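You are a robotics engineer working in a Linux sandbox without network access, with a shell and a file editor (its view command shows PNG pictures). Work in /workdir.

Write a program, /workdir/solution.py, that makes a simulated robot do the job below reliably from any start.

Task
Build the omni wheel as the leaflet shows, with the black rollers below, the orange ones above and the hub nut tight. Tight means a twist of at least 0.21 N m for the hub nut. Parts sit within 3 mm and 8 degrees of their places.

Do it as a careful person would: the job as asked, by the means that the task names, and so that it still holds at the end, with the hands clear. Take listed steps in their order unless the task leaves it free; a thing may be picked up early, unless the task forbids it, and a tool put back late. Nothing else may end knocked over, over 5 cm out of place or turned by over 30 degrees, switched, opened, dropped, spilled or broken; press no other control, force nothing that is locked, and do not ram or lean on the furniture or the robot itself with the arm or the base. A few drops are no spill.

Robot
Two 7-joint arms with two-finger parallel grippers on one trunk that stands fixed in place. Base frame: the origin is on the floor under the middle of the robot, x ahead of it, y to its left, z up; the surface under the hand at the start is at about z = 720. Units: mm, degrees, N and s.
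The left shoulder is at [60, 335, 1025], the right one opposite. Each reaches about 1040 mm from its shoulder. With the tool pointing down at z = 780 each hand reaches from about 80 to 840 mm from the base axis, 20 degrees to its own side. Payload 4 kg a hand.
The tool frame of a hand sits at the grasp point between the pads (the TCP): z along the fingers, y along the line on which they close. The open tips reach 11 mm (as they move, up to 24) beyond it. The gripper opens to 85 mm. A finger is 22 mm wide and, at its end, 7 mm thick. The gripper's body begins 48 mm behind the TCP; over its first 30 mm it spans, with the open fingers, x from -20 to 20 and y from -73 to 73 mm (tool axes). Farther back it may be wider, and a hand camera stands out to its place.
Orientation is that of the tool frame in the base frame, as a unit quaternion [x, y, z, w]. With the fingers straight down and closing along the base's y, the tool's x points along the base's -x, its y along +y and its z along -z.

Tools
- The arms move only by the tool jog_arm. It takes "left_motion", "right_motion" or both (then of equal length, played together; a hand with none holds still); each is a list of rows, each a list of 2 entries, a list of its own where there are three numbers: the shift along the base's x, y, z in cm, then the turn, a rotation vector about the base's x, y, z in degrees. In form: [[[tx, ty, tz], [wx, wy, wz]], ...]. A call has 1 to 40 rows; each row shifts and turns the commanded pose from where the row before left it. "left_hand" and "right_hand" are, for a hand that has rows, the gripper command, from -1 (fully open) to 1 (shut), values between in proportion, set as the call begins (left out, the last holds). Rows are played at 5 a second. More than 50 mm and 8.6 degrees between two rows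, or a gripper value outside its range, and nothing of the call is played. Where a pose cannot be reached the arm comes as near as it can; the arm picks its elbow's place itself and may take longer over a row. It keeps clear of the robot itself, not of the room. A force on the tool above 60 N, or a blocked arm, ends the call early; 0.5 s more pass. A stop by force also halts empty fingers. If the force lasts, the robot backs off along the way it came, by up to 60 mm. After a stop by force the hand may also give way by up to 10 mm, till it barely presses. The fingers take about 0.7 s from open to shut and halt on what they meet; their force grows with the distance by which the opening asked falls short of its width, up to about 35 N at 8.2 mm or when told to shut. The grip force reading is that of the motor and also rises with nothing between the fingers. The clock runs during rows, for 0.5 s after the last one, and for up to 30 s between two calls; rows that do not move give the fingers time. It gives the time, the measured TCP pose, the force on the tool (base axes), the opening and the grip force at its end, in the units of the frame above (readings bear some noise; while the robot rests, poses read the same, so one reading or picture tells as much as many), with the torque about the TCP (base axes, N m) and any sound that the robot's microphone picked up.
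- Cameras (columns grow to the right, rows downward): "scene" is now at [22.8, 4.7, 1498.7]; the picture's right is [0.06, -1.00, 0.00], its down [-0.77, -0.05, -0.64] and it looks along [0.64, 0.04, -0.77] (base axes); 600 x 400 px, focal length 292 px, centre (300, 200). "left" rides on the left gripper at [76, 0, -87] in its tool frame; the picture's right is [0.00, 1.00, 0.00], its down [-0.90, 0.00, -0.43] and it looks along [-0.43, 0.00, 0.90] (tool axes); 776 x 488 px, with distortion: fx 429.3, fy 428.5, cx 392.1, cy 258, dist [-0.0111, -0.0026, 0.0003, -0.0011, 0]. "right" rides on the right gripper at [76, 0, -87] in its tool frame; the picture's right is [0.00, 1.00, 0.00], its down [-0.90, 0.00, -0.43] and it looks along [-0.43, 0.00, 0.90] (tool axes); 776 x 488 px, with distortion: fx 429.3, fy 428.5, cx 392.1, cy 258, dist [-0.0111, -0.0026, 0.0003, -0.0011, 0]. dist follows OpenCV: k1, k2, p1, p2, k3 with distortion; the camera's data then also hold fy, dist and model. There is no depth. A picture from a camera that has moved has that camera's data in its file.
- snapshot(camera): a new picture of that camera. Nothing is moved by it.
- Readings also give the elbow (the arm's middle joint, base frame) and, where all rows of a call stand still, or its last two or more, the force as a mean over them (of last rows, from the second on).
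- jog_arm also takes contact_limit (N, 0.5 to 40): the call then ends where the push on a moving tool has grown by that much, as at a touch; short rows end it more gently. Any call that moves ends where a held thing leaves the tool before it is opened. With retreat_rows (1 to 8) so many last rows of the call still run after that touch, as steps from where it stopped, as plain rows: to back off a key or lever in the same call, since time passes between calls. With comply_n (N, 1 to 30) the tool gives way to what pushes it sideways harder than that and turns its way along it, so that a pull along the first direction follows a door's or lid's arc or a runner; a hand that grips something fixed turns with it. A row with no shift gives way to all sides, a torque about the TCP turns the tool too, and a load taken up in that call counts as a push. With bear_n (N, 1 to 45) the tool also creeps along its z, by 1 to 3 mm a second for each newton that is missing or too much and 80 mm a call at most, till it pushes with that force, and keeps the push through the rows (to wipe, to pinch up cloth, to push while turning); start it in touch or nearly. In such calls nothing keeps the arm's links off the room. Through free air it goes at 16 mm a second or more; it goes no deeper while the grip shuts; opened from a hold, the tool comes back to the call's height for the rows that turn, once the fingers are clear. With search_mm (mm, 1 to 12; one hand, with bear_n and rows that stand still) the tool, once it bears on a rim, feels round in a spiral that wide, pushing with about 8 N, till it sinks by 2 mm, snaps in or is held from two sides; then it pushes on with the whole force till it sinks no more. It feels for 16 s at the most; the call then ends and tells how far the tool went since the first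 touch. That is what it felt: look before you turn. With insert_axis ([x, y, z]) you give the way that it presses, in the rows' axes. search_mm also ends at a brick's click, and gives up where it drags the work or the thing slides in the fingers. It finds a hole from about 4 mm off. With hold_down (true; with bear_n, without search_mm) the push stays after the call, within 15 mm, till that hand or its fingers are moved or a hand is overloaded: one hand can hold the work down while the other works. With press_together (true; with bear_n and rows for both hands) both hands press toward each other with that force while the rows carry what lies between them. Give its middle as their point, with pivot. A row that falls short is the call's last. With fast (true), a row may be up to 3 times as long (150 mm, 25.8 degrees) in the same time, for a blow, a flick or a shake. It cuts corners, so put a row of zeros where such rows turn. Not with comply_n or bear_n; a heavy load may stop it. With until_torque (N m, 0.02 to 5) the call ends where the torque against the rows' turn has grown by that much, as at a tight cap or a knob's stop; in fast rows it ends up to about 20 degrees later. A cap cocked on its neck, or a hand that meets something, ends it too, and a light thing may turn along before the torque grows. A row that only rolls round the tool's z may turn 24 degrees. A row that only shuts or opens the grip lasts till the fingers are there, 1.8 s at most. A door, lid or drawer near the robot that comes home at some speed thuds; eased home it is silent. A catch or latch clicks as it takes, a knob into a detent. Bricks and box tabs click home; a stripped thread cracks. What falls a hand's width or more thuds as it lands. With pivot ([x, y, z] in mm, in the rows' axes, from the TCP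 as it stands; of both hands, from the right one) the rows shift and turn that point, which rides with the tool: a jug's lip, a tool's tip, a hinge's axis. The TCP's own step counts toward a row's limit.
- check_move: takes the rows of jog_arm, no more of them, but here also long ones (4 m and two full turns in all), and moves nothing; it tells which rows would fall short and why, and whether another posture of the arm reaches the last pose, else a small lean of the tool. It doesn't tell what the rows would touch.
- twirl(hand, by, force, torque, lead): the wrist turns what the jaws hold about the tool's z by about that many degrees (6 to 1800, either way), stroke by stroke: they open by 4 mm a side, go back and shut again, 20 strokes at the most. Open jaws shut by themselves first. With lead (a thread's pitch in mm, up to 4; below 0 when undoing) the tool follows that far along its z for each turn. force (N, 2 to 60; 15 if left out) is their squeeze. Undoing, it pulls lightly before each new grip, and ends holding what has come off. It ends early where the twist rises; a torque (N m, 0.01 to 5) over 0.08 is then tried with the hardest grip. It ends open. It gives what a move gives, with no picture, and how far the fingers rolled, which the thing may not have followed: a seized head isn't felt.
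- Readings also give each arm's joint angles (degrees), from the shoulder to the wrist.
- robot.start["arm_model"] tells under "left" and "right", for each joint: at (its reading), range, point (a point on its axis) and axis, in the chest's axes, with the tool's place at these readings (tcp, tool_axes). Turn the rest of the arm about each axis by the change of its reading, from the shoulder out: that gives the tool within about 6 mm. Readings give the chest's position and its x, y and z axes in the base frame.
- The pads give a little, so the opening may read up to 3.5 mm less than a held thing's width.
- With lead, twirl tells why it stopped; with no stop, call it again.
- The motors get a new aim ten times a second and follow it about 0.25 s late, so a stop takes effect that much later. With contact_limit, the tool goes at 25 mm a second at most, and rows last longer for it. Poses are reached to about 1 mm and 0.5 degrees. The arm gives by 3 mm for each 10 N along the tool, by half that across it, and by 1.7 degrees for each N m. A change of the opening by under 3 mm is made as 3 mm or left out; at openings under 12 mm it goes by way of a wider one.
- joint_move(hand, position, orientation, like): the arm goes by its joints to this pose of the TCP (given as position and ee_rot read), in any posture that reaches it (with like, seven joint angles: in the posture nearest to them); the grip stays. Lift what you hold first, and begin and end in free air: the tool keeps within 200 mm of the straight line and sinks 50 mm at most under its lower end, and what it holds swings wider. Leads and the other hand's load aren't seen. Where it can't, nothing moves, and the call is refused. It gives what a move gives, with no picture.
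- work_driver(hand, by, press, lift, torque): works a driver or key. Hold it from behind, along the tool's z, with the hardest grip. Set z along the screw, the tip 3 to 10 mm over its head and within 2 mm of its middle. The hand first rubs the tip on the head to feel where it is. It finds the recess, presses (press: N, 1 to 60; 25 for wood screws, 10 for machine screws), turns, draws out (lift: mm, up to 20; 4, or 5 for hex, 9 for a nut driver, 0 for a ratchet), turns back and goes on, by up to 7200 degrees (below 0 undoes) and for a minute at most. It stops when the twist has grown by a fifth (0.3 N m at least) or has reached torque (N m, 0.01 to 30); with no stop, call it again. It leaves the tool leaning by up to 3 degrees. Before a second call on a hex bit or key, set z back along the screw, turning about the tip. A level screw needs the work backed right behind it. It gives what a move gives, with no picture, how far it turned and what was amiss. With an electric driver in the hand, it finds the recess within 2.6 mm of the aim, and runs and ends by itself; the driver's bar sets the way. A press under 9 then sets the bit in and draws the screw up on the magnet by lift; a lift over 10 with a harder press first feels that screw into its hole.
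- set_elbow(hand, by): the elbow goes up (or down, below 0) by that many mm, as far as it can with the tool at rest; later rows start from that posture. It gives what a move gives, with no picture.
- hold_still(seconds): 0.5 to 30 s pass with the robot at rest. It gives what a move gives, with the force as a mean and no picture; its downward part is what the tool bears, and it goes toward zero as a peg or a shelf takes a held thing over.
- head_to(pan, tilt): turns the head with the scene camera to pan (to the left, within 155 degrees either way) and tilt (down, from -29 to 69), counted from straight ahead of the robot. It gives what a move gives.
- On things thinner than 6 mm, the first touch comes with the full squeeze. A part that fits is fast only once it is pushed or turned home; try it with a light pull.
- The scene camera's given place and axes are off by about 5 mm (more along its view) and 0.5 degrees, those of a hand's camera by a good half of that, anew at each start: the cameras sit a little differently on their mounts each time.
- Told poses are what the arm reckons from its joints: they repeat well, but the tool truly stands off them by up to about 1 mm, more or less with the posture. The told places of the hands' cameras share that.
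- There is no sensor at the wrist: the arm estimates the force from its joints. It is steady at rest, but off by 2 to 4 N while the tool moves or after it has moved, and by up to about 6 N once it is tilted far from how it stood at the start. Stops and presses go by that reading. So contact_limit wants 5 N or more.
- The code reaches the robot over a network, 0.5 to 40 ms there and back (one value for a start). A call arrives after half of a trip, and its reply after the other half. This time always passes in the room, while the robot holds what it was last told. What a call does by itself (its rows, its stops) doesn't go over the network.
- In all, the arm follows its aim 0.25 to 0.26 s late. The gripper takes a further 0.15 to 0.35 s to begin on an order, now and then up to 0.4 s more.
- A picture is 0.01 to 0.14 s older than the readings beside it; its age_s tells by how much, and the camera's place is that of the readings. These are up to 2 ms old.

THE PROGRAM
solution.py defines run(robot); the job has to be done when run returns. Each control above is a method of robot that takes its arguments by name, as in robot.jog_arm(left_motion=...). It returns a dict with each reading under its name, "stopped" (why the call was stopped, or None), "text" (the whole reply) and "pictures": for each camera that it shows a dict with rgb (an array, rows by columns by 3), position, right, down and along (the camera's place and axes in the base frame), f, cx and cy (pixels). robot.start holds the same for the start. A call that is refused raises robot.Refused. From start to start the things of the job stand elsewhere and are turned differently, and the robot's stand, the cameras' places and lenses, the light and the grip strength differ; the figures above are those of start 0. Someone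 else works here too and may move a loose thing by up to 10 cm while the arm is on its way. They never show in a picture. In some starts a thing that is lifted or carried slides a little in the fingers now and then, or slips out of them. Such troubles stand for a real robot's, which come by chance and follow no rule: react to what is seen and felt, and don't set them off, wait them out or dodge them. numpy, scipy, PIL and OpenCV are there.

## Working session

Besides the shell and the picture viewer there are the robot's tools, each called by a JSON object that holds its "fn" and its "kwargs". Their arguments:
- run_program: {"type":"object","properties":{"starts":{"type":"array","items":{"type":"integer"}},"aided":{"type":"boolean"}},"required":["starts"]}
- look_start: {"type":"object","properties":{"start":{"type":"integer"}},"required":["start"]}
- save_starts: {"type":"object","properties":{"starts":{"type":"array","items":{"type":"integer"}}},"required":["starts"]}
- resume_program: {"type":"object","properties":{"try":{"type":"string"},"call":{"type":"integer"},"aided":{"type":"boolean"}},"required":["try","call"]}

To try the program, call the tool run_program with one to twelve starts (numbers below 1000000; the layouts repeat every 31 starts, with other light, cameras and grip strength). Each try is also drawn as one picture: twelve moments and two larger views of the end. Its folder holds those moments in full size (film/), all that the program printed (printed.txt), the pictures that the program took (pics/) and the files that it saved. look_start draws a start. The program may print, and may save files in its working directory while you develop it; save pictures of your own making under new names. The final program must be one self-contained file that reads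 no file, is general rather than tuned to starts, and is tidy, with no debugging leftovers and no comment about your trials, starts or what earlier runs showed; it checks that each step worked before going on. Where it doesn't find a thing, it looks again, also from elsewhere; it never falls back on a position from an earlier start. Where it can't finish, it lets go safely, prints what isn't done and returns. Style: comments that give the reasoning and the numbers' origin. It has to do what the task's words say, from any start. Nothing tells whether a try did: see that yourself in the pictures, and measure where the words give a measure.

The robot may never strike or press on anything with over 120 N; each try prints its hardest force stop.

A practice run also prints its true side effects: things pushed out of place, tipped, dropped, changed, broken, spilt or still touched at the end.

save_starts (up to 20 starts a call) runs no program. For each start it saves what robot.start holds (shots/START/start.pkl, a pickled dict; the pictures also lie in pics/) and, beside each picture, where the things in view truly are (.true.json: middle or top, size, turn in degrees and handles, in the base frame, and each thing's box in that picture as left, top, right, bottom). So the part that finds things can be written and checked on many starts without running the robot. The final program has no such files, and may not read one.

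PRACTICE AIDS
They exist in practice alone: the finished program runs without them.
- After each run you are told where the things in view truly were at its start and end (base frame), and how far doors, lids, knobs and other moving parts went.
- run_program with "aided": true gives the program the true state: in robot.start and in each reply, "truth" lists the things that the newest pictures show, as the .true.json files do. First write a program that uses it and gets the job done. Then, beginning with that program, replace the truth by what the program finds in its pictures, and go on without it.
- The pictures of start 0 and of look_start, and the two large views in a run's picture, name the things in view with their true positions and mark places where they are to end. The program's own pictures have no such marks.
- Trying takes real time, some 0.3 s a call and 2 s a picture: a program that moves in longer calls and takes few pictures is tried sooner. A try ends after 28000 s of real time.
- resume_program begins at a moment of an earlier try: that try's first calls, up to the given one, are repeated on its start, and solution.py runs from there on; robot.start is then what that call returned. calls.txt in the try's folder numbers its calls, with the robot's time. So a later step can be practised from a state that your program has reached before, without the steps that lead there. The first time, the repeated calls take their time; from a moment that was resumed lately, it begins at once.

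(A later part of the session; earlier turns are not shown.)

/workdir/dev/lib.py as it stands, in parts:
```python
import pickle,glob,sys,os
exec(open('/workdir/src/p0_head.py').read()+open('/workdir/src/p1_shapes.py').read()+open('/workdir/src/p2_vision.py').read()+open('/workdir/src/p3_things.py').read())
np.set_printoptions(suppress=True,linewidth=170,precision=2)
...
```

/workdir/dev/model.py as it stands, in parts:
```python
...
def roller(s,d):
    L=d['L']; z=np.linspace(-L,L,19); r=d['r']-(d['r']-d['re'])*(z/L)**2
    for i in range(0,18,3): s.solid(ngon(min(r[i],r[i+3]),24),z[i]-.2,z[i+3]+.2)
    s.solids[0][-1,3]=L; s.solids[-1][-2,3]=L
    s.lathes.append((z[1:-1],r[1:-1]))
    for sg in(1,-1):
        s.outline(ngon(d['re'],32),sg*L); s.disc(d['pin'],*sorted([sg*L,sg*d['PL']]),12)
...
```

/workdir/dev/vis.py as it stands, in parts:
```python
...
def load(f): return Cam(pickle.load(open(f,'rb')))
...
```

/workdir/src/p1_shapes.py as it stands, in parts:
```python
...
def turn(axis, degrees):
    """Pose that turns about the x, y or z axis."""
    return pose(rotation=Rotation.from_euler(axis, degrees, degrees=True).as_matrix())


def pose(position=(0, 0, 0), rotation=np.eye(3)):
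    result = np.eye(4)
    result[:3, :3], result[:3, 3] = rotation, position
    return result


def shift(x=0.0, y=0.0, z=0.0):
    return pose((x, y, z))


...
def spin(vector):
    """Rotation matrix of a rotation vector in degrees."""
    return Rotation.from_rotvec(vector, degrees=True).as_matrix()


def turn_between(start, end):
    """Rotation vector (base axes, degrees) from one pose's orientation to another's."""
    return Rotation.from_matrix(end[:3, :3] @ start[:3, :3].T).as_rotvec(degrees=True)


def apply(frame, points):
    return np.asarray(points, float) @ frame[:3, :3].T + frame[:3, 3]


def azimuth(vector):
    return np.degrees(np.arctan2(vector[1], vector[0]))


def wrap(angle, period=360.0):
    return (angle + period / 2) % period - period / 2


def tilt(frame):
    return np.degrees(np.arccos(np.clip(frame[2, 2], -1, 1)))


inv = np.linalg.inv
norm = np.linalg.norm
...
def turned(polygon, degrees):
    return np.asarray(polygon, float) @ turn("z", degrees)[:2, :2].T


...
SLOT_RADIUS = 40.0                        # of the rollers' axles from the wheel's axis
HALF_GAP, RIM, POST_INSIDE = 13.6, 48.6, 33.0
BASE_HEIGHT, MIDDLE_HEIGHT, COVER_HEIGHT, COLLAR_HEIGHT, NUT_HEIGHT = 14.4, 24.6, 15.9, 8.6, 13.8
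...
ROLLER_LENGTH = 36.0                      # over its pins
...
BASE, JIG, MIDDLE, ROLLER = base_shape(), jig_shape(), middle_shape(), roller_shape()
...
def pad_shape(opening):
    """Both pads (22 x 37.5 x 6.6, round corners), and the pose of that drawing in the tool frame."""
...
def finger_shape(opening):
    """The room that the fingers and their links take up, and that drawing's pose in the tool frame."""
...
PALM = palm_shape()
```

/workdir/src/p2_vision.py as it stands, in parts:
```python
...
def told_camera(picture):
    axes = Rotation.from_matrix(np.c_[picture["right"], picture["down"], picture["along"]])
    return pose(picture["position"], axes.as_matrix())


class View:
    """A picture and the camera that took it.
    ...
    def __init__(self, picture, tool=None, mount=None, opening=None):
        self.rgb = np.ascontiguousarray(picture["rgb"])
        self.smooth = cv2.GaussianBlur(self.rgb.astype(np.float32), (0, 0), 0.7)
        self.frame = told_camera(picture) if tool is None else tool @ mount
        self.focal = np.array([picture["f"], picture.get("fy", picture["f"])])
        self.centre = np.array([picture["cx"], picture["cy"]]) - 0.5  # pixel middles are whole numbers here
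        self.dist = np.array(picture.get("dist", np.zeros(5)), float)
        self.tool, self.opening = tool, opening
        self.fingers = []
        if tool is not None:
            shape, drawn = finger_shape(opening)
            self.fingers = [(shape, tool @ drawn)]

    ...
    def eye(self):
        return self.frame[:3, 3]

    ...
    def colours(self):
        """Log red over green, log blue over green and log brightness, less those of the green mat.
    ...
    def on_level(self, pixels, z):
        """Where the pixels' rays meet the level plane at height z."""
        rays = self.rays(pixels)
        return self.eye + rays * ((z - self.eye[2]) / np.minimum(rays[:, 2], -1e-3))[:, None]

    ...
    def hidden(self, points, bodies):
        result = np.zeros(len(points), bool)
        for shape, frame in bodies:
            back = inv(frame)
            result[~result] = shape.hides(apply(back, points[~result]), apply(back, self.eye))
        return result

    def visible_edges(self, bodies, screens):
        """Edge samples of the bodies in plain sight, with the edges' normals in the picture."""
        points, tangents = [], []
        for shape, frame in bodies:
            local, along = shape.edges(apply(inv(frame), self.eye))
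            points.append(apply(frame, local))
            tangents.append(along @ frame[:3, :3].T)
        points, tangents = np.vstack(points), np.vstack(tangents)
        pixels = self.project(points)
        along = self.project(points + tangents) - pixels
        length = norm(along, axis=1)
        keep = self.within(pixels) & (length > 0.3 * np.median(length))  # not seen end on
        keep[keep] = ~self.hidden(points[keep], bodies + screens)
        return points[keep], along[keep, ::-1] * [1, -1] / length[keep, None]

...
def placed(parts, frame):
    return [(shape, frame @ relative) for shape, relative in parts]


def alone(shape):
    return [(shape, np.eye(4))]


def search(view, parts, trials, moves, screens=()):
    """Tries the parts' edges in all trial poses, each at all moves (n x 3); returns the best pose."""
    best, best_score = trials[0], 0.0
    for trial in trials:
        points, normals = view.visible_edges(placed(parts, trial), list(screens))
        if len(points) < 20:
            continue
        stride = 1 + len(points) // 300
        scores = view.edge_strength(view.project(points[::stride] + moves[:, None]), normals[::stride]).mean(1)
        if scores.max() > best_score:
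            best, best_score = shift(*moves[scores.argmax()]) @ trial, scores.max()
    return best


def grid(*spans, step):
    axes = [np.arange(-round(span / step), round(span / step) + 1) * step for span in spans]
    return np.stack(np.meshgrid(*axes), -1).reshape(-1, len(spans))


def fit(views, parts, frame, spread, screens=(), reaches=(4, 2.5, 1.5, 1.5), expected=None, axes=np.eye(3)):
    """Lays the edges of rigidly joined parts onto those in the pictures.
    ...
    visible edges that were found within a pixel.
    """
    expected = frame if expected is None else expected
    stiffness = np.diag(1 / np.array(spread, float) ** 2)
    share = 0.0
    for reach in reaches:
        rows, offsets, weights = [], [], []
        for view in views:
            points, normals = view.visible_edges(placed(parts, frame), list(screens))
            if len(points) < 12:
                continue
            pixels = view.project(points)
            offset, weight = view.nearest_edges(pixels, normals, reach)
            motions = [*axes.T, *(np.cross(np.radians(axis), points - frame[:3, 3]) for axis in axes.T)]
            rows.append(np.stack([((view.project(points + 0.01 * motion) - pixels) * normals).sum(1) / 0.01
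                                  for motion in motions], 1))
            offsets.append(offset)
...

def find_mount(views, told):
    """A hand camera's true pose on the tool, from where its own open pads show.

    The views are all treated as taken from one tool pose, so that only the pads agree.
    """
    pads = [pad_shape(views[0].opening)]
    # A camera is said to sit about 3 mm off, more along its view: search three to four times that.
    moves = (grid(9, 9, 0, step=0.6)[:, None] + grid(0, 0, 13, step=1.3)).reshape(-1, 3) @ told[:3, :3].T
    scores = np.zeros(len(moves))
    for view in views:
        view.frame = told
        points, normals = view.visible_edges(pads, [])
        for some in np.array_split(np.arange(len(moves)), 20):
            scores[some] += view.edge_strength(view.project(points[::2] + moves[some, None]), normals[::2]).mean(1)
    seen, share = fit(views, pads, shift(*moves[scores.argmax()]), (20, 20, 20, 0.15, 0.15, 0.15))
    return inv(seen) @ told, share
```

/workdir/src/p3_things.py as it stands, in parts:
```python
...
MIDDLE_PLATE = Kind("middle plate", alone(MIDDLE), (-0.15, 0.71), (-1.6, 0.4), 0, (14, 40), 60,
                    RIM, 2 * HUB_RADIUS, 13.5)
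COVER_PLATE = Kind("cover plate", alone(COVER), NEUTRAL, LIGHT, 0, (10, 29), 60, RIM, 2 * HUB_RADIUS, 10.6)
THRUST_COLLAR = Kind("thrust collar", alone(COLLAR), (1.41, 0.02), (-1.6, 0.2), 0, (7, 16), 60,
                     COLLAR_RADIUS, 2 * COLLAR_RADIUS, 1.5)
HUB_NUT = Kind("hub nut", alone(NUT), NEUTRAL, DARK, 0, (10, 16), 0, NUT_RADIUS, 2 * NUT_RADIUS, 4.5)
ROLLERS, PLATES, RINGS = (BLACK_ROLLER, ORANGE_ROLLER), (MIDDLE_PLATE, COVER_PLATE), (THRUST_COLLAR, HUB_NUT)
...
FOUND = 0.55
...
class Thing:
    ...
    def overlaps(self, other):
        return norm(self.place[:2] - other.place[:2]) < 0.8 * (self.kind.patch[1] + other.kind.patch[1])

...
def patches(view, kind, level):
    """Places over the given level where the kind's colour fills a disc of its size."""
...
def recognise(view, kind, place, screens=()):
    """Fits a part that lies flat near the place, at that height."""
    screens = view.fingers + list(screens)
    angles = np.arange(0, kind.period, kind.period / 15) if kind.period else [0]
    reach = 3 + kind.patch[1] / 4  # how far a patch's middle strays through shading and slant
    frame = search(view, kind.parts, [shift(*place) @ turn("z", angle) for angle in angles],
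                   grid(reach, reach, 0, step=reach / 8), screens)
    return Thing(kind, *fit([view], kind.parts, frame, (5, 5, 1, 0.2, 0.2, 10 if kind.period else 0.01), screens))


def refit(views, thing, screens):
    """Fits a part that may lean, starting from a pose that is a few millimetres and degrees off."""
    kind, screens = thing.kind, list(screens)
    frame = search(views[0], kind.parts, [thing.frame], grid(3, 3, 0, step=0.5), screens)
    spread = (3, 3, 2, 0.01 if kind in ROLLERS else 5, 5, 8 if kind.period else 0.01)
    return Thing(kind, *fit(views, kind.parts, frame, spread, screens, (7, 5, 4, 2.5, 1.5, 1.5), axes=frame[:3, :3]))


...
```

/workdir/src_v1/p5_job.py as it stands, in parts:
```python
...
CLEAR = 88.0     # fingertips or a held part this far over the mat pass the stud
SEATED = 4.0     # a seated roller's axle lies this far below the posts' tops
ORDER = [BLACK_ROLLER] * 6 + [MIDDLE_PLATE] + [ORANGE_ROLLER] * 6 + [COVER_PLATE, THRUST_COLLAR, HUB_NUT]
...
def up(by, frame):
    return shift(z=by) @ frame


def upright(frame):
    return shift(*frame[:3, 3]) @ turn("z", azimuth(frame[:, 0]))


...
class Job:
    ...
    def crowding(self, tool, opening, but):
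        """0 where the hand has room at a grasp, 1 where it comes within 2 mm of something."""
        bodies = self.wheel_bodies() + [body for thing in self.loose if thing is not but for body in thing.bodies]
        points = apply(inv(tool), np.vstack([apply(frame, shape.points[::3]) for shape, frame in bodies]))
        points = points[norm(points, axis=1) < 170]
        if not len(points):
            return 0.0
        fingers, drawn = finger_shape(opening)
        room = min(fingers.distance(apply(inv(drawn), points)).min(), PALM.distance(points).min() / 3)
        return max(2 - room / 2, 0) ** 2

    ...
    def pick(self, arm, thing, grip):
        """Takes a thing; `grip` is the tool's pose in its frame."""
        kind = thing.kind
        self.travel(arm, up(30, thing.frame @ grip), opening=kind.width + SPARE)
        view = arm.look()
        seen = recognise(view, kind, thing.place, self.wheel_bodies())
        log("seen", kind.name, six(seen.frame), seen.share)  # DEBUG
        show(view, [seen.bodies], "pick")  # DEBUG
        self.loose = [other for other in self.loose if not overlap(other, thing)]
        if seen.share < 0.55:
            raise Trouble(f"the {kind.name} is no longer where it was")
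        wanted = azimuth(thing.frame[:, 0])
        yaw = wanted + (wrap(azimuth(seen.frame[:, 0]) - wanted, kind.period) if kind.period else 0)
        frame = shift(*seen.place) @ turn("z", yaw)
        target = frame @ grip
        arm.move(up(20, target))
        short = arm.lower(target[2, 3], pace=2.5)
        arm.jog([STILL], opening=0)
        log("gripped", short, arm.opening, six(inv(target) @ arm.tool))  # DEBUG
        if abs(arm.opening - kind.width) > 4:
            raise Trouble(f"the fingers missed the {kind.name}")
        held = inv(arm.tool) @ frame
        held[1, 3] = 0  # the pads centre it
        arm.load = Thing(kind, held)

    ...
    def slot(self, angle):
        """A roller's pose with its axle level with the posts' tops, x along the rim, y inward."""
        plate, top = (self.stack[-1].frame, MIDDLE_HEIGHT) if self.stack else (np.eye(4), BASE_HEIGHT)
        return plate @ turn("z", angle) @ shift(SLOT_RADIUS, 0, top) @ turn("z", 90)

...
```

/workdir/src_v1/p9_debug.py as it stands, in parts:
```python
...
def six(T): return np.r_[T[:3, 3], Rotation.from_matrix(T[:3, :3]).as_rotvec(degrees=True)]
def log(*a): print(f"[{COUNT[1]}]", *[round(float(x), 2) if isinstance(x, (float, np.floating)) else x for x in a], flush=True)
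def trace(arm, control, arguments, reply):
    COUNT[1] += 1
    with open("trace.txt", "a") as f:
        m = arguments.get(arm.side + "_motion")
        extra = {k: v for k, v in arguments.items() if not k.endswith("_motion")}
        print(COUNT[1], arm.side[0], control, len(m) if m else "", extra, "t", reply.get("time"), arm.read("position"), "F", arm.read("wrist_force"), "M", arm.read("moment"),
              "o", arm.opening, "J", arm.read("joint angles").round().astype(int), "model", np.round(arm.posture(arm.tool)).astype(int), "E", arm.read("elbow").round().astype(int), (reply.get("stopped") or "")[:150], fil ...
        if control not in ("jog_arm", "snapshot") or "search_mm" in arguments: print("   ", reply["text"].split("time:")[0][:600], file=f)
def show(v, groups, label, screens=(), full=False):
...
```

View /workdir/runs/015_start2/film.png

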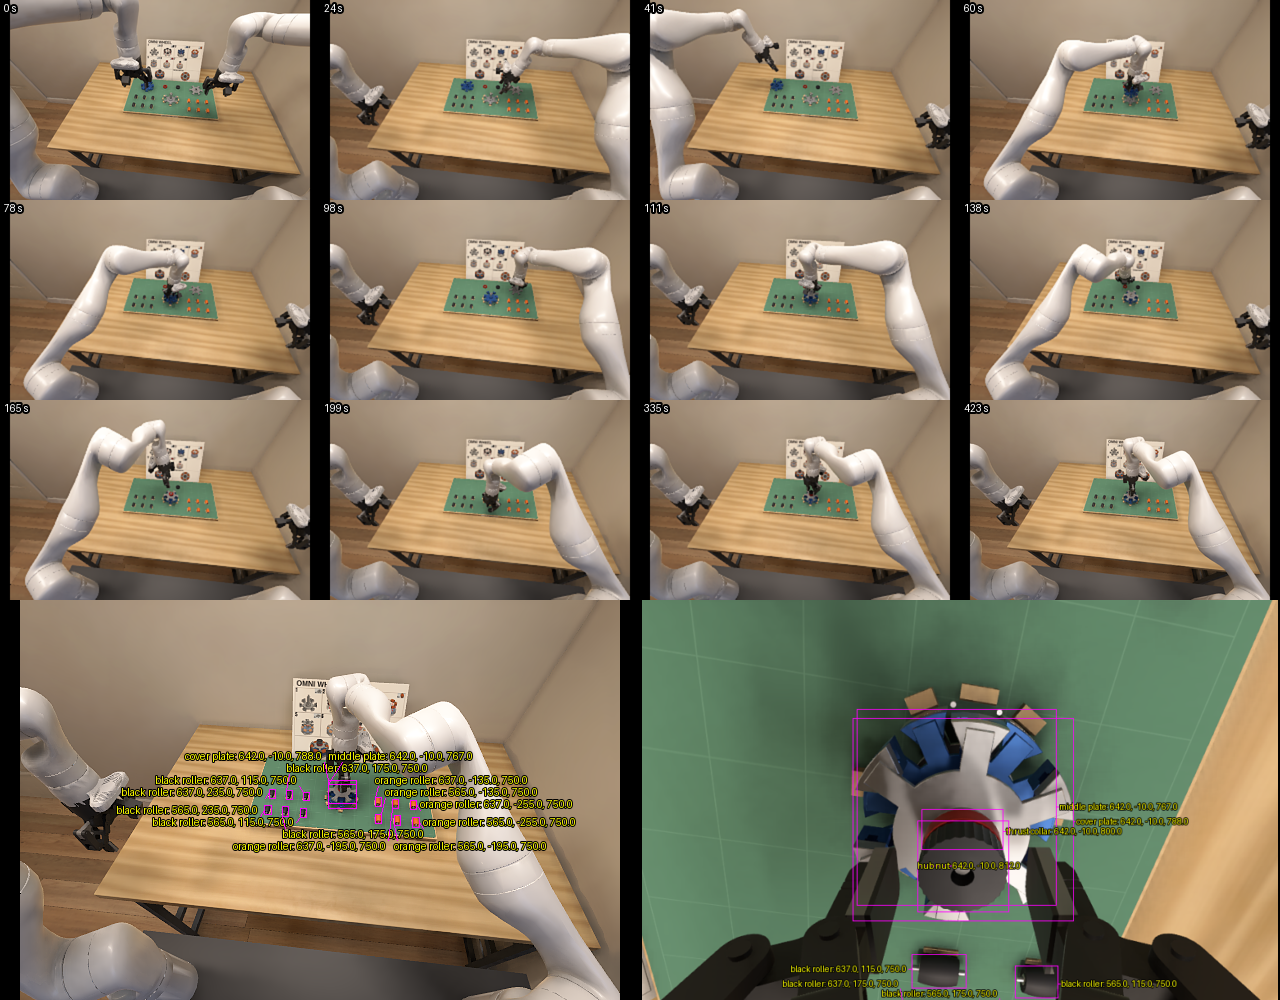

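```bash
cd /workdir && grep -h -o "\] [a-z][^\[]*$" runs/01[1-5]*/trace.txt | sed 's/[0-9.]\+/N/g' | sort | uniq -c | sort -rn | head -20; grep -h -B2 -A2 -i "left the\|slip\|no longer\|leaves" runs/014*/trace.txt | cut -c1-330 | head -40
```

```text
      4 ] the twist at the wrist rose to the torque asked for
      4 ] stopped in row N (right hand): the held thing left the tool; the commanded pose is now the measured one
      3 ] stopped in row N (left hand): the force on the tool changed by as much as was asked; the commanded pose now lies on the row's line, as far along as t
      1 ] stopped in row N (right hand): the force on the tool changed by as much as was asked; the commanded pose now lies on the row's line, as far along as t
      1 ] stopped in row N (right hand): the force on the tool changed by as much as was asked; the commanded pose now lies on the row's line, as far along as 
      1 ] stopped in row N (left hand): the held thing left the tool; the commanded pose is now the measured one
28 r jog_arm 1 {'right_hand': 0.9929411764705882} t 60.6 [748.4 -90.1 775. ] F [ 0.8 -1.   2.6] M [0.13 0.16 0.09] o 28.1 J [ 13  66 -23  52  33  54 142] model [662 -25  53 145] E [ 434 -251 1200] 
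29 r snapshot  {'camera': 'right'} t None [748.4 -90.1 775. ] F [ 0.8 -1.   2.6] M [0.13 0.16 0.09] o 28.1 J [ 13  66 -23  52  33  54 142] model [662 -25  53 145] E [ 434 -251 1200] 
30 r jog_arm 13 {} t 62.1 [731.2 -88.7 862.1] F [ 1.8 -0.3  1. ] M [ 0.11  0.32 -0.07] o 0.0 J [ 12  58 -25  53  31  61 143] model [658 -24  60 146] E [ 407 -259 1252] stopped in row 4 (right hand): the held thing left the tool; the commanded pose is now the measured one
31 r jog_arm 4 {} t 63.4 [731.1 -88.7 861.9] F [ 1.7 -0.2  1. ] M [ 0.08  0.32 -0.07] o 0.0 J [ 12  58 -25  53  31  62 143] model [659 -24  60 146] E [ 407 -259 1251] 
32 r jog_arm 23 {'right_hand': -1.0} t 69.4 [ 699.5 -150.   961.2] F [ 1.7 -0.9  1.4] M [-0.05  0.2   0.14] o 84.8 J [ -2  43 -16  66 -10  56  55] model [617   6  56  52] E [ 344 -343 1335] 
--
85 r jog_arm 1 {'right_hand': 0.9929411764705882} t 178.4 [750.6 -87.6 774.1] F [2.7 2.2 1. ] M [-0.35  0.4   0.07] o 28.1 J [ 15  74 -25  30  27  74 152] model [711 -18  74 154] E [ 452 -233 1142] 
86 r snapshot  {'camera': 'right'} t None [750.6 -87.6 774.1] F [2.7 2.2 1. ] M [-0.35  0.4   0.07] o 28.1 J [ 15  74 -25  30  27  74 152] model [711 -18  74 154] E [ 452 -233 1142] 
87 r jog_arm 13 {} t 180.1 [724.6 -86.  862.4] F [ 3.4 -0.3  0.8] M [0.05 0.44 0.  ] o 0.0 J [ 14  64 -26  36  26  78 150] model [700 -17  78 152] E [ 428 -242 1209] stopped in row 4 (right hand): the held thing left the tool; the commanded pose is now the measured one
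88 r jog_arm 4 {} t 181.4 [724.8 -85.8 862.1] F [ 3.4 -0.2  0.1] M [0.03 0.38 0.  ] o 0.0 J [ 14  65 -26  36  26  78 150] model [701 -17  78 152] E [ 428 -242 1208] 
89 r jog_arm 23 {'right_hand': -1.0} t 187.3 [ 692.3 -146.9  961.7] F [ 0.3 -0.3  0. ] M [ 0.12  0.18 -0.02] o 85.1 J [ -1  42 -16  68 -10  56  55] model [612   5  55  52] E [ 339 -341 1340] 
--
16 r snapshot  {'camera': 'right'} t None [ 557.7 -119.2  849.8] F [ 0.  -0.6 -1.7] M [0.36 0.   0.  ] o 27.6 J [ 10  43 -26  86  27  54 114] model [540 -23  53 117] E [ 343 -289 1333] 
17 r jog_arm 24 {} t 45.5 [ 557.7 -119.2  849.9] F [ 0.2 -0.5 -1.7] M [0.34 0.02 0.  ] o 27.6 J [ 10  43 -26  86  27  54 114] model [540 -23  53 117] E [ 343 -288 1333] 
18 r jog_arm 13 {} t 47.9 [ 747.7 -139.5  799.1] F [-0.7 -0.8  0. ] M [ 0.32  0.12 -0.02] o 0.0 J [ 10  69 -25  36  28  74 134] model [698 -19  73 136] E [ 448 -265 1175] stopped in row 10 (right hand): the held thing left the tool; the commanded pose is now the measured one
19 r jog_arm 5 {} t 49.4 [ 747.3 -139.2  851.7] F [-1.  -2.6 -2.5] M [ 0.46 -0.1   0.13] o 0.0 J [ 11  67 -25  32  27  80 135] model [706 -18  79 137] E [ 440 -263 1193] 
20 r jog_arm 21 {'right_hand': -1.0} t 54.1 [ 712.8 -198.3  955.1] F [-0.9 -0.4 -0.6] M [ 0.26 -0.19 -0.2 ] o 85.3 J [ -8  45 -22  64  -6  59  57] model [626   7  59  57] E [ 354 -380 1322] 
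```

```bash
cd /workdir && python3 - <<'E'
import re
p='src/p2_vision.py'; s=open(p).read()
s=s.replace("keep[keep] = ~self.hidden(points[keep], bodies + screens)","keep[keep] = ~self.hidden(points[keep], [*self.fingers, *bodies, *screens])")
s=s.replace("points, normals = view.visible_edges(placed(parts, trial), list(screens))","points, normals = view.visible_edges(placed(parts, trial), screens)")
s=s.replace("points, normals = view.visible_edges(placed(parts, frame), list(screens))","points, normals = view.visible_edges(placed(parts, frame), screens)")
s=s.replace('''def find_mount(views, told):
    """A hand camera's true pose on the tool, from where its own open pads show.

    The views are all treated as taken from one tool pose, so that only the pads agree.
    """
    pads = [pad_shape(views[0].opening)]
''','''def find_mount(pictures, opening, told):
    """A hand camera's true pose on the tool, from where its own open pads show.

    The pictures are all treated as taken from one tool pose, so that only the pads agree.
    """
    pads, views = [pad_shape(opening)], [View(picture) for picture in pictures]
''')
s=s.replace('''        self.rgb = np.ascontiguousarray(picture["rgb"])
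''','''        self.picture = picture
        self.rgb = np.ascontiguousarray(picture["rgb"])
''')
open(p,'w').write(s)
p='src/p3_things.py'; s=open(p).read()
s=s.replace("    screens = view.fingers + list(screens)\n","")
s=s.replace("    kind, screens = thing.kind, list(screens)\n","    kind = thing.kind\n")
open(p,'w').write(s)
E
cat > src/p4_arm.py <<'E'


# ---------------------------------------------------------------- arms

class Trouble(Exception):
    """A step did not work out as it should; `place` is where a part may have gone astray."""

    def __init__(self, message, place=None):
        super().__init__(message)
        self.place = place


DOWN = turn("y", 180)                           # fingers down, the camera on the robot's side
UPPER_ARM, FOREARM, HAND = 421.0, 314.0, 309.6  # between the joints' axes, from the arm model
HULL = [(105, 25, -74), (105, -25, -74), (105, 0, -130), (0, 73, -48), (0, -73, -48), (-45, 0, -78)]
STILL = [[0, 0, 0], [0, 0, 0]]
PITCH = 1.25                                    # of the stud's thread (M8)


def lean_and_yaw(tool):
    """Splits an orientation into the shortest lean from straight down, and a turn before that."""
    axis = np.cross([0, 0, -1], tool[:3, 2])
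    lean = axis / max(norm(axis), 1e-9) * np.degrees(np.arcsin(min(norm(axis), 1)))
    return lean, azimuth((spin(-lean) @ tool[:3, :3] @ DOWN[:3, :3].T)[:, 0])


def row(step, rotation=(0, 0, 0)):
    return [[float(mm) / 10 for mm in step], [float(degrees) for degrees in rotation]]


def row_between(start, end):
    return row(end[:3, 3] - start[:3, 3], turn_between(start, end))


class Arm:
    def __init__(self, robot, readings, side):
        self.robot, self.readings, self.side = robot, readings, side
        self.outward = 1 if side == "left" else -1
        self.shoulder = np.array(readings["chest position"]) + [60, 335 * self.outward, 0]
        self.told_mount = self.mount = inv(self.tool) @ told_camera(readings["pictures"][side])
        self.home = {"position": self.read("position").tolist(), "orientation": self.read("ee_rot").tolist(),
                     "like": self.read("joint angles").tolist()}
        self.aim = self.tool  # the commanded pose, which rows start from; it is not told, so it is tracked
        self.parked = False
        self.load = None      # the held part, with its frame relative to the tool
        self.limit = np.inf   # the x that the hand has to stay short of
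        self.shunned = []     # poses that it has failed to reach
        self.astray = False   # it may have ended in a posture that the model below does not cover

    def read(self, name):
        return np.array(self.readings[f"{self.side}_{name}"], float)

    @property
    def tool(self):
        return pose(self.read("position"), Rotation.from_quat(self.read("ee_rot")).as_matrix())

    @property
    def opening(self):
        return float(self.read("opening"))

    def call(self, control, **arguments):
        try:
            reply = getattr(self.robot, control)(**arguments)
        except self.robot.Refused as refusal:
            raise Trouble(f"{control} was refused: {refusal}") from refusal
        self.readings.update(reply)
        trace(self, control, arguments, reply)  # DEBUG
        return reply

    def view(self, picture):
        # The camera's axes are told with more digits than the tool's quaternion.
        tool = pose(self.read("position"), (told_camera(picture) @ inv(self.told_mount))[:3, :3])
        return View(picture, tool, self.mount, self.opening)

    def look(self):
        return self.view(self.call("snapshot", camera=self.side)["pictures"][self.side])

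    # ------------------------------------------------------------ planning

    def posture(self, tool, swivel=15.0):
        """The wrist's distance from the shoulder and its twist, bend and roll at a tool pose.

        The arm picks its elbow's place itself; it keeps it up and `swivel` degrees outward.
        """
        span = tool[:3, 3] - HAND * tool[:3, 2] - self.shoulder
        reach = norm(span)
        along = span / reach
        above = np.array([0, 0, 1]) - along * along[2]
        above = spin(-self.outward * swivel * along) @ above / norm(above)
        slope = np.arccos(np.clip((FOREARM ** 2 + reach ** 2 - UPPER_ARM ** 2) / (2 * FOREARM * reach), -1, 1))
        forearm = along * np.cos(slope) - above * np.sin(slope)
        under = -along * np.sin(slope) - above * np.cos(slope)
        twist = azimuth([tool[:3, 2] @ under, tool[:3, 2] @ np.cross(forearm, under)])
        bend = np.degrees(np.arccos(np.clip(forearm @ tool[:3, 2], -1, 1)))
        return reach, twist, bend, azimuth(forearm @ tool[:3, :2])

    def strain(self, tool):
        """0 for an easy pose, about 1 for each limit that it comes close to.

        The limits: a straight arm (735 mm), a straight or folded wrist (0, 117), the roll's
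        ends (175), the other arm's side and the leaflet.
        """
        across = -min(self.outward * tool[1, 3], self.outward * (tool[1, 3] - HAND * tool[1, 2]))
        beyond = apply(tool, HULL)[:, 0].max() - self.limit
        strains = []
        for swivel in (0, 35):
            reach, twist, bend, roll = self.posture(tool, swivel)
            excess = [(reach - 660) / 50, (reach - 715) / 5, (40 - bend) / 35, (bend - 95) / 12,
                      (abs(twist) - 70) / 70, (abs(roll) - 140) / 25, (across - 100) / 150, (beyond + 15) / 8]
            strains.append((np.maximum(excess, 0) ** 2).sum())
        return max(strains) + sum(4 * np.exp(-(norm(tool[:3, 3] - failed[:3, 3]) / 80) ** 2
                                             - (norm(turn_between(tool, failed)) / 20) ** 2)
                                  for failed in self.shunned)

    def way(self, start, end, pace, via=(), point=np.zeros(3)):
        """Tool poses, a row apart, that take a point of the tool straight or through the places `via`.

        Meanwhile the hand turns evenly, round the side that its roll joint allows.
        """
        (lean, yaw), (last_lean, last_yaw) = lean_and_yaw(start), lean_and_yaw(end)
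        roll = self.posture(end)[3] - self.posture(start)[3]
        by = roll + wrap(last_yaw - yaw - roll)
        if abs(wrap(by)) < 15:  # no full circle for a small correction
            by = wrap(by)
        places = np.array([apply(start, point), *via, apply(end, point)])
        lengths = np.r_[0, np.cumsum(norm(np.diff(places, axis=0), axis=1))]
        count = int(np.ceil(max(lengths[-1] / pace, (abs(by) + norm(last_lean - lean)) / 8, 1)))
        return [pose([np.interp(t * lengths[-1], lengths, values) for values in places.T],
                     spin(lean + t * (last_lean - lean))) @ turn("z", yaw + t * by) @ DOWN @ shift(*-point)
                for t in np.arange(1, count + 1) / count]

    def straight(self, stops, pace):
        return [step for start, end in zip(stops, stops[1:]) for step in self.way(start, end, pace)]

    # ------------------------------------------------------------ moving

    def jog(self, rows, opening=None, **options):
        """Plays the rows; returns why they were stopped, or None."""
        if opening is not None:
            options[f"{self.side}_hand"] = float(np.clip(1 - (opening + 0.3) / 42.5, -1, 1))
        self.parked = False
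        stopped = None
        while rows and not stopped:
            some, rows = rows[:40], rows[40:]
            stopped = self.call("jog_arm", **{f"{self.side}_motion": some}, **options)["stopped"]
            for step, rotation in some:
                self.aim = pose(self.aim[:3, 3] + 10 * np.array(step), spin(rotation) @ self.aim[:3, :3])
        if stopped and "row's line" in stopped and not np.any([step[:2] for step, _ in some]):
            self.aim[2, 3] = self.tool[2, 3]
        elif stopped:
            self.aim = self.tool
        if self.load and self.opening < self.load.kind.width - 6:  # the pads give by 3.5 mm at the most
            lost, self.load = self.load, None
            raise Trouble(f"the {lost.kind.name} slipped out of the fingers", apply(self.tool, lost.place))
        return stopped

    def heed_reading(self):
        """In free air the readings scatter round the commanded pose, so they keep its track true."""
        error, angle = self.tool[:3, 3] - self.aim[:3, 3], turn_between(self.aim, self.tool)
        gain = 0.25 if norm(error) < 2 else 1
        self.aim = pose(self.aim[:3, 3] + gain * error, spin(gain * angle) @ self.aim[:3, :3])

    def follow(self, way, opening=None):
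        """Goes along a way through free air and eases to rest."""
        rows = [row_between(start, end) for start, end in zip([self.aim, *way], way)]
        last = np.array(rows.pop())
        stopped = self.jog(rows + [(last * share).tolist() for share in (0.65, 0.35)] + [STILL] * 2, opening)
        self.heed_reading()
        if stopped or norm(self.tool[:3, 3] - way[-1][:3, 3]) > 6 or norm(turn_between(self.tool, way[-1])) > 3:
            self.shunned.append(way[-1])
            self.aim, self.astray = self.tool, True
            raise Trouble(f"the {self.side} arm does not reach {np.round(way[-1][:3, 3])} ({stopped or 'too far'})",
                          self.tool[:3, 3])

    def move(self, *stops, opening=None, pace=35.0):
        self.follow(self.straight([self.aim, *stops], pace), opening)

    def go_home(self):
        """Takes up the posture of the start again."""
        self.astray = self.parked = False
        self.call("joint_move", hand=self.side, **self.home)
        self.aim = self.tool

    def line_up(self, target, tolerance=0.3):
        """Brings the TCP within the tolerance of the vertical through the target.

        The joints go in steps of about 0.1 degrees, which leaves the TCP up to 0.7 mm off, and
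        small shifts do not help. A slight rocking of the hand makes the steps fall differently.
        """
        self.move(target, pace=6)
        for attempt in range(16):
            if norm(self.tool[:2, 3] - target[:2, 3]) < tolerance * (1 + attempt / 12):
                break
            rocked = pose(target[:3, 3], spin([*turned((0.15, 0), 137.5 * attempt), 0]) @ target[:3, :3])
            self.jog([row_between(self.aim, rocked), STILL])
            self.heed_reading()

    def feel(self, way, pace, limit=7):
        """Shifts the hand in rows of `pace` mm until it touches; returns where it was meant to end."""
        end, count = self.aim[:3, 3] + way, max(1, int(np.ceil(norm(way) / pace)))
        self.jog([row(np.array(way) / count)] * count, contact_limit=limit)
        return end

    def lower(self, floor, pace=1.2, limit=7):
        """Goes straight down until the TCP is at that height or touches; returns how far it fell short."""
        self.feel([0, 0, floor - self.aim[2, 3]], pace, limit)
        return self.tool[2, 3] - floor

    def release(self, spare):
        self.load = None
        self.jog([STILL], opening=self.opening + 1 + spare)  # 1: the pads spring back

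    def twirl(self, by, torque):
        """Turns a nut, down for `by` above 0; tells whether the twist rose to the torque."""
        self.load = None
        stopped = self.call("twirl", hand=self.side, by=by, force=15, torque=torque,
                            lead=float(np.copysign(PITCH, by)))["stopped"]
        self.aim = self.tool
        return "torque asked" in (stopped or "")
E
cat > src/p5_world.py <<'E'


# ---------------------------------------------------------------- what stands where

TABLE = 720.0  # as the task gives it
BOARD = 20.0   # the board under the mat, as a first guess of the mat's height
SEATED = 3.6   # a seated roller's axle lies this far below the posts' tops
FREE = 72.0    # the fingers need the mat free out to this radius round the wheel's axis
# The leaflet's order on the shaft, and the heights at which the undersides come to rest.
SEATS = {MIDDLE_PLATE: 15.0, COVER_PLATE: 40.0, THRUST_COLLAR: 56.0, HUB_NUT: 65.0}


class Wheel:
    """The spindle plate in its jig and what has been built on it, with frames relative to it."""

    def __init__(self, frame):
        self.frame = frame
        self.stack = []    # the parts on the shaft
        self.rollers = {}  # by the angle of their slot

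    @property
    def open_slots(self):
        """The slots that no plate covers yet; the upper ones lie between the lower ones."""
        return (range(30, 360, 60), range(0, 360, 60), (), (), ())[len(self.stack)]

    @property
    def empty_slots(self):
        return [angle for angle in self.open_slots if angle not in self.rollers]

    @property
    def next_kind(self):
        return (ROLLERS if self.empty_slots else (*SEATS, None))[len(self.stack)]

    @property
    def count(self):
        return len(self.stack) + len(self.rollers)

    @property
    def parts(self):
        """What is firm enough to tell the wheel's pose; the rollers have play."""
        return alone(BASE) + [body for part in self.stack for body in part.bodies]

    @property
    def screens(self):
        return [(JIG, self.frame)] + placed([body for roller in self.rollers.values() for body in roller.bodies],
                                            self.frame)

    @property
    def bodies(self):
        return placed(self.parts, self.frame) + self.screens

    def distance(self, place):
        return norm(place[:2] - self.frame[:2, 3])

    def slot(self, angle):
        """A roller's pose with its axle level with the posts' tops, x along the rim, y inward."""
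        plate, top = (self.stack[0].frame, MIDDLE_HEIGHT) if self.stack else (np.eye(4), BASE_HEIGHT)
        return plate @ turn("z", angle) @ shift(SLOT_RADIUS, 0, top) @ turn("z", 90)

    def measure(self, view, screens=(), spread=(3, 3, 1, 0.3, 0.3, 3), least=0.45):
        """Its pose as this view has it, slight lean included; it has a millimetre of play in the jig."""
        screens = self.screens + list(screens)
        frame = search(view, self.parts, [self.frame], grid(4, 4, 0, step=0.5), screens)
        frame, share = fit([view], self.parts, frame, spread, screens)
        log("wheel", six(frame), share)  # DEBUG
        if share < least:
            raise Trouble("the wheel does not look as it should", self.frame[:3, 3])
        self.frame = upright(frame)
        return frame

    def register(self, views, screens=(), least=0.45):
        """Corrects the views' cameras so that they all agree on the wheel's pose."""
        for view, frame in [(view, self.measure(view, screens, least=least)) for view in views]:
            view.frame = self.frame @ inv(frame) @ view.frame

    def check_slots(self, views):
        """Finds out which open slots hold a roller that has dropped in on both pins."""
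        for angle in self.open_slots:
            seated = Thing(ROLLERS[len(self.stack)], up(-SEATED, self.slot(angle)))
            self.rollers.pop(angle, None)
            expected = self.frame @ seated.frame
            # One view can't tell height: there a roller that is not down seems to lie 2 mm aside.
            spread = (2, 2, 0.3 if len(views) == 1 else 2, 0.01, 2, 3)
            frame, share = fit(views, seated.kind.parts, expected, spread, self.bodies, axes=expected[:3, :3])
            off = inv(expected) @ frame
            log("   slot", angle, six(off), share)  # DEBUG
            if share > 0.5 and (abs(off[:3, 3]) < (1.4, 1.8, 1.5)).all() and norm(turn_between(expected, frame)) < 5:
                self.rollers[angle] = seated

    def on_shaft(self, views, kind, heights, yaws=(0,)):
        """Fits a part that hangs on the shaft or the stud at about one of these heights."""
        trials = [self.frame @ shift(z=height) @ turn("z", yaw) for height in heights for yaw in yaws]
        frame = search(views[0], kind.parts, trials, grid(0, 0, 2, step=0.5), self.bodies)
        spread = (0.3, 0.3, 2, 1, 1, 3 if kind.period else 0.01)
        thing = Thing(kind, *fit(views, kind.parts, frame, spread, self.bodies))
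        log("   shaft", kind.name, six(inv(self.frame) @ thing.frame), thing.share)  # DEBUG
        show(views[0], [thing.bodies], "shaft", self.bodies)  # DEBUG
        return thing

    def gap(self, thing):
        """How far a part on the shaft is above its seat."""
        return thing.place[2] - self.frame[2, 3] - SEATS[thing.kind]

    def take_on(self, thing):
        """Counts a part as built in if it is seen down on its seat."""
        if thing.share > FOUND and abs(self.gap(thing)) < 1.5 and tilt(thing.frame) < 2.5:
            yaw = wrap(azimuth((inv(self.frame) @ thing.frame)[:, 0]), 60)
            self.stack.append(Thing(thing.kind, shift(z=SEATS[thing.kind]) @ turn("z", yaw)))
            return True
        return False


def outline_of_mat(views, level):
    points = [np.empty((0, 2))]
    for view in views:
        green = cv2.morphologyEx((norm(view.colours[..., :2], axis=2) < 0.15).astype(np.uint8),
                                 cv2.MORPH_OPEN, np.ones((3, 3)))
        outlines = cv2.findContours(green, cv2.RETR_EXTERNAL, cv2.CHAIN_APPROX_SIMPLE)[0]
        if outlines:
            points.append(view.on_level(max(outlines, key=cv2.contourArea), level)[:, :2])
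    box = cv2.minAreaRect(np.vstack(points).astype(np.float32))
    if not 200 < min(box[1]) < 450:  # it is 300 by 600
        raise Trouble("the mat is not to be seen")
    return cv2.boxPoints(box)


class Bench:
    """The mat and the parts that lie about."""

    def __init__(self, mat):
        self.mat, self.level = mat, TABLE + BOARD
        self.loose = []
        self.cradles = []  # the places of the low blocks in which the rollers are laid out

    @property
    def middle(self):
        return np.array([*self.mat.mean(0), self.level])

    def inside(self, place):
        """How far a place lies within the mat's edge."""
        return cv2.pointPolygonTest(self.mat, (float(place[0]), float(place[1])), True)

    def all_of(self, kind):
        return [thing for thing in self.loose if thing.kind is kind]

    def forget(self, thing):
        self.loose = [other for other in self.loose if not other.overlaps(thing)]

    def add(self, thing):
        self.forget(thing)
        self.loose.insert(0, thing)

    def notice(self, view, kinds, wheel=None):
        """Takes note of the parts that lie flat in a view; returns patches of colour that none explains."""
        screens = wheel.bodies if wheel else []
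        seen = [(kind, place) for kind in kinds for place in patches(view, kind, self.level) if self.inside(place) > -5]
        if wheel:  # one that has been astray may have rolled off onto the table
            kind, front = wheel.next_kind, self.mat[:, 0].max() + 30
            seen += [(kind, place) for place in patches(view, kind, TABLE) if self.inside(place) < 0 and place[0] < front]
            seen = [(kind, place) for kind, place in seen if wheel.distance(place) > RIM + 5]
        kept = []
        for thing in sorted((recognise(view, kind, place, screens) for kind, place in seen), key=lambda thing: -thing.share):
            if thing.share > FOUND + 0.05 and not any(thing.overlaps(other) for other in kept):
                kept.append(thing)
                self.add(thing)
        show(view, [thing.bodies for thing in kept], "notice")  # DEBUG
        return [(kind, place) for kind, place in seen
                if not any(Thing(kind, shift(*place)).overlaps(thing) for thing in self.loose)]

    def crowding(self, tool, opening, wheel, but=None):
        """0 where the hand has room at a grasp, 1 where it comes within 2 mm of something."""
        bodies = wheel.bodies + [body for thing in self.loose if thing is not but for body in thing.bodies]
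        points = [apply(frame, shape.points[::3]) for shape, frame in bodies]
        if but and but.place[2] < self.level - 5:  # down on the table, the board's edge is in the way too
            corners = np.c_[self.mat, [self.level] * 4]
            points += [np.linspace(corner, corners[i - 1], 200) for i, corner in enumerate(corners)]
        points = apply(inv(tool), np.vstack(points))
        points = points[norm(points, axis=1) < 170]
        if not len(points):
            return 0.0
        fingers, drawn = finger_shape(round(opening))
        room = min(fingers.distance(apply(inv(drawn), points)).min(), PALM.distance(points).min() / 3)
        return max(2 - room / 2, 0) ** 2

    def free_places(self, kind, wheel):
        """Places on the mat where a part would have 12 mm of room all round."""
        places = self.middle + grid(300, 300, 0, step=15) + [0, 0, kind.rest]
        taken = ([(thing.place, thing.kind.radius) for thing in self.loose] + [(wheel.frame[:3, 3], FREE)]
                 + [(place, ROLLER_LENGTH / 2) for place in self.cradles])
        room = np.min([norm((places - place)[:, :2], axis=1) - radius for place, radius in taken], 0)
        return [place for place in places[room > kind.radius + 12] if self.inside(place) > kind.radius + 8]
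E
git -C /workdir status 2>/dev/null | head -1; mv src/p5_job.py /tmp/old_job.py
```

```text
(no output)
```

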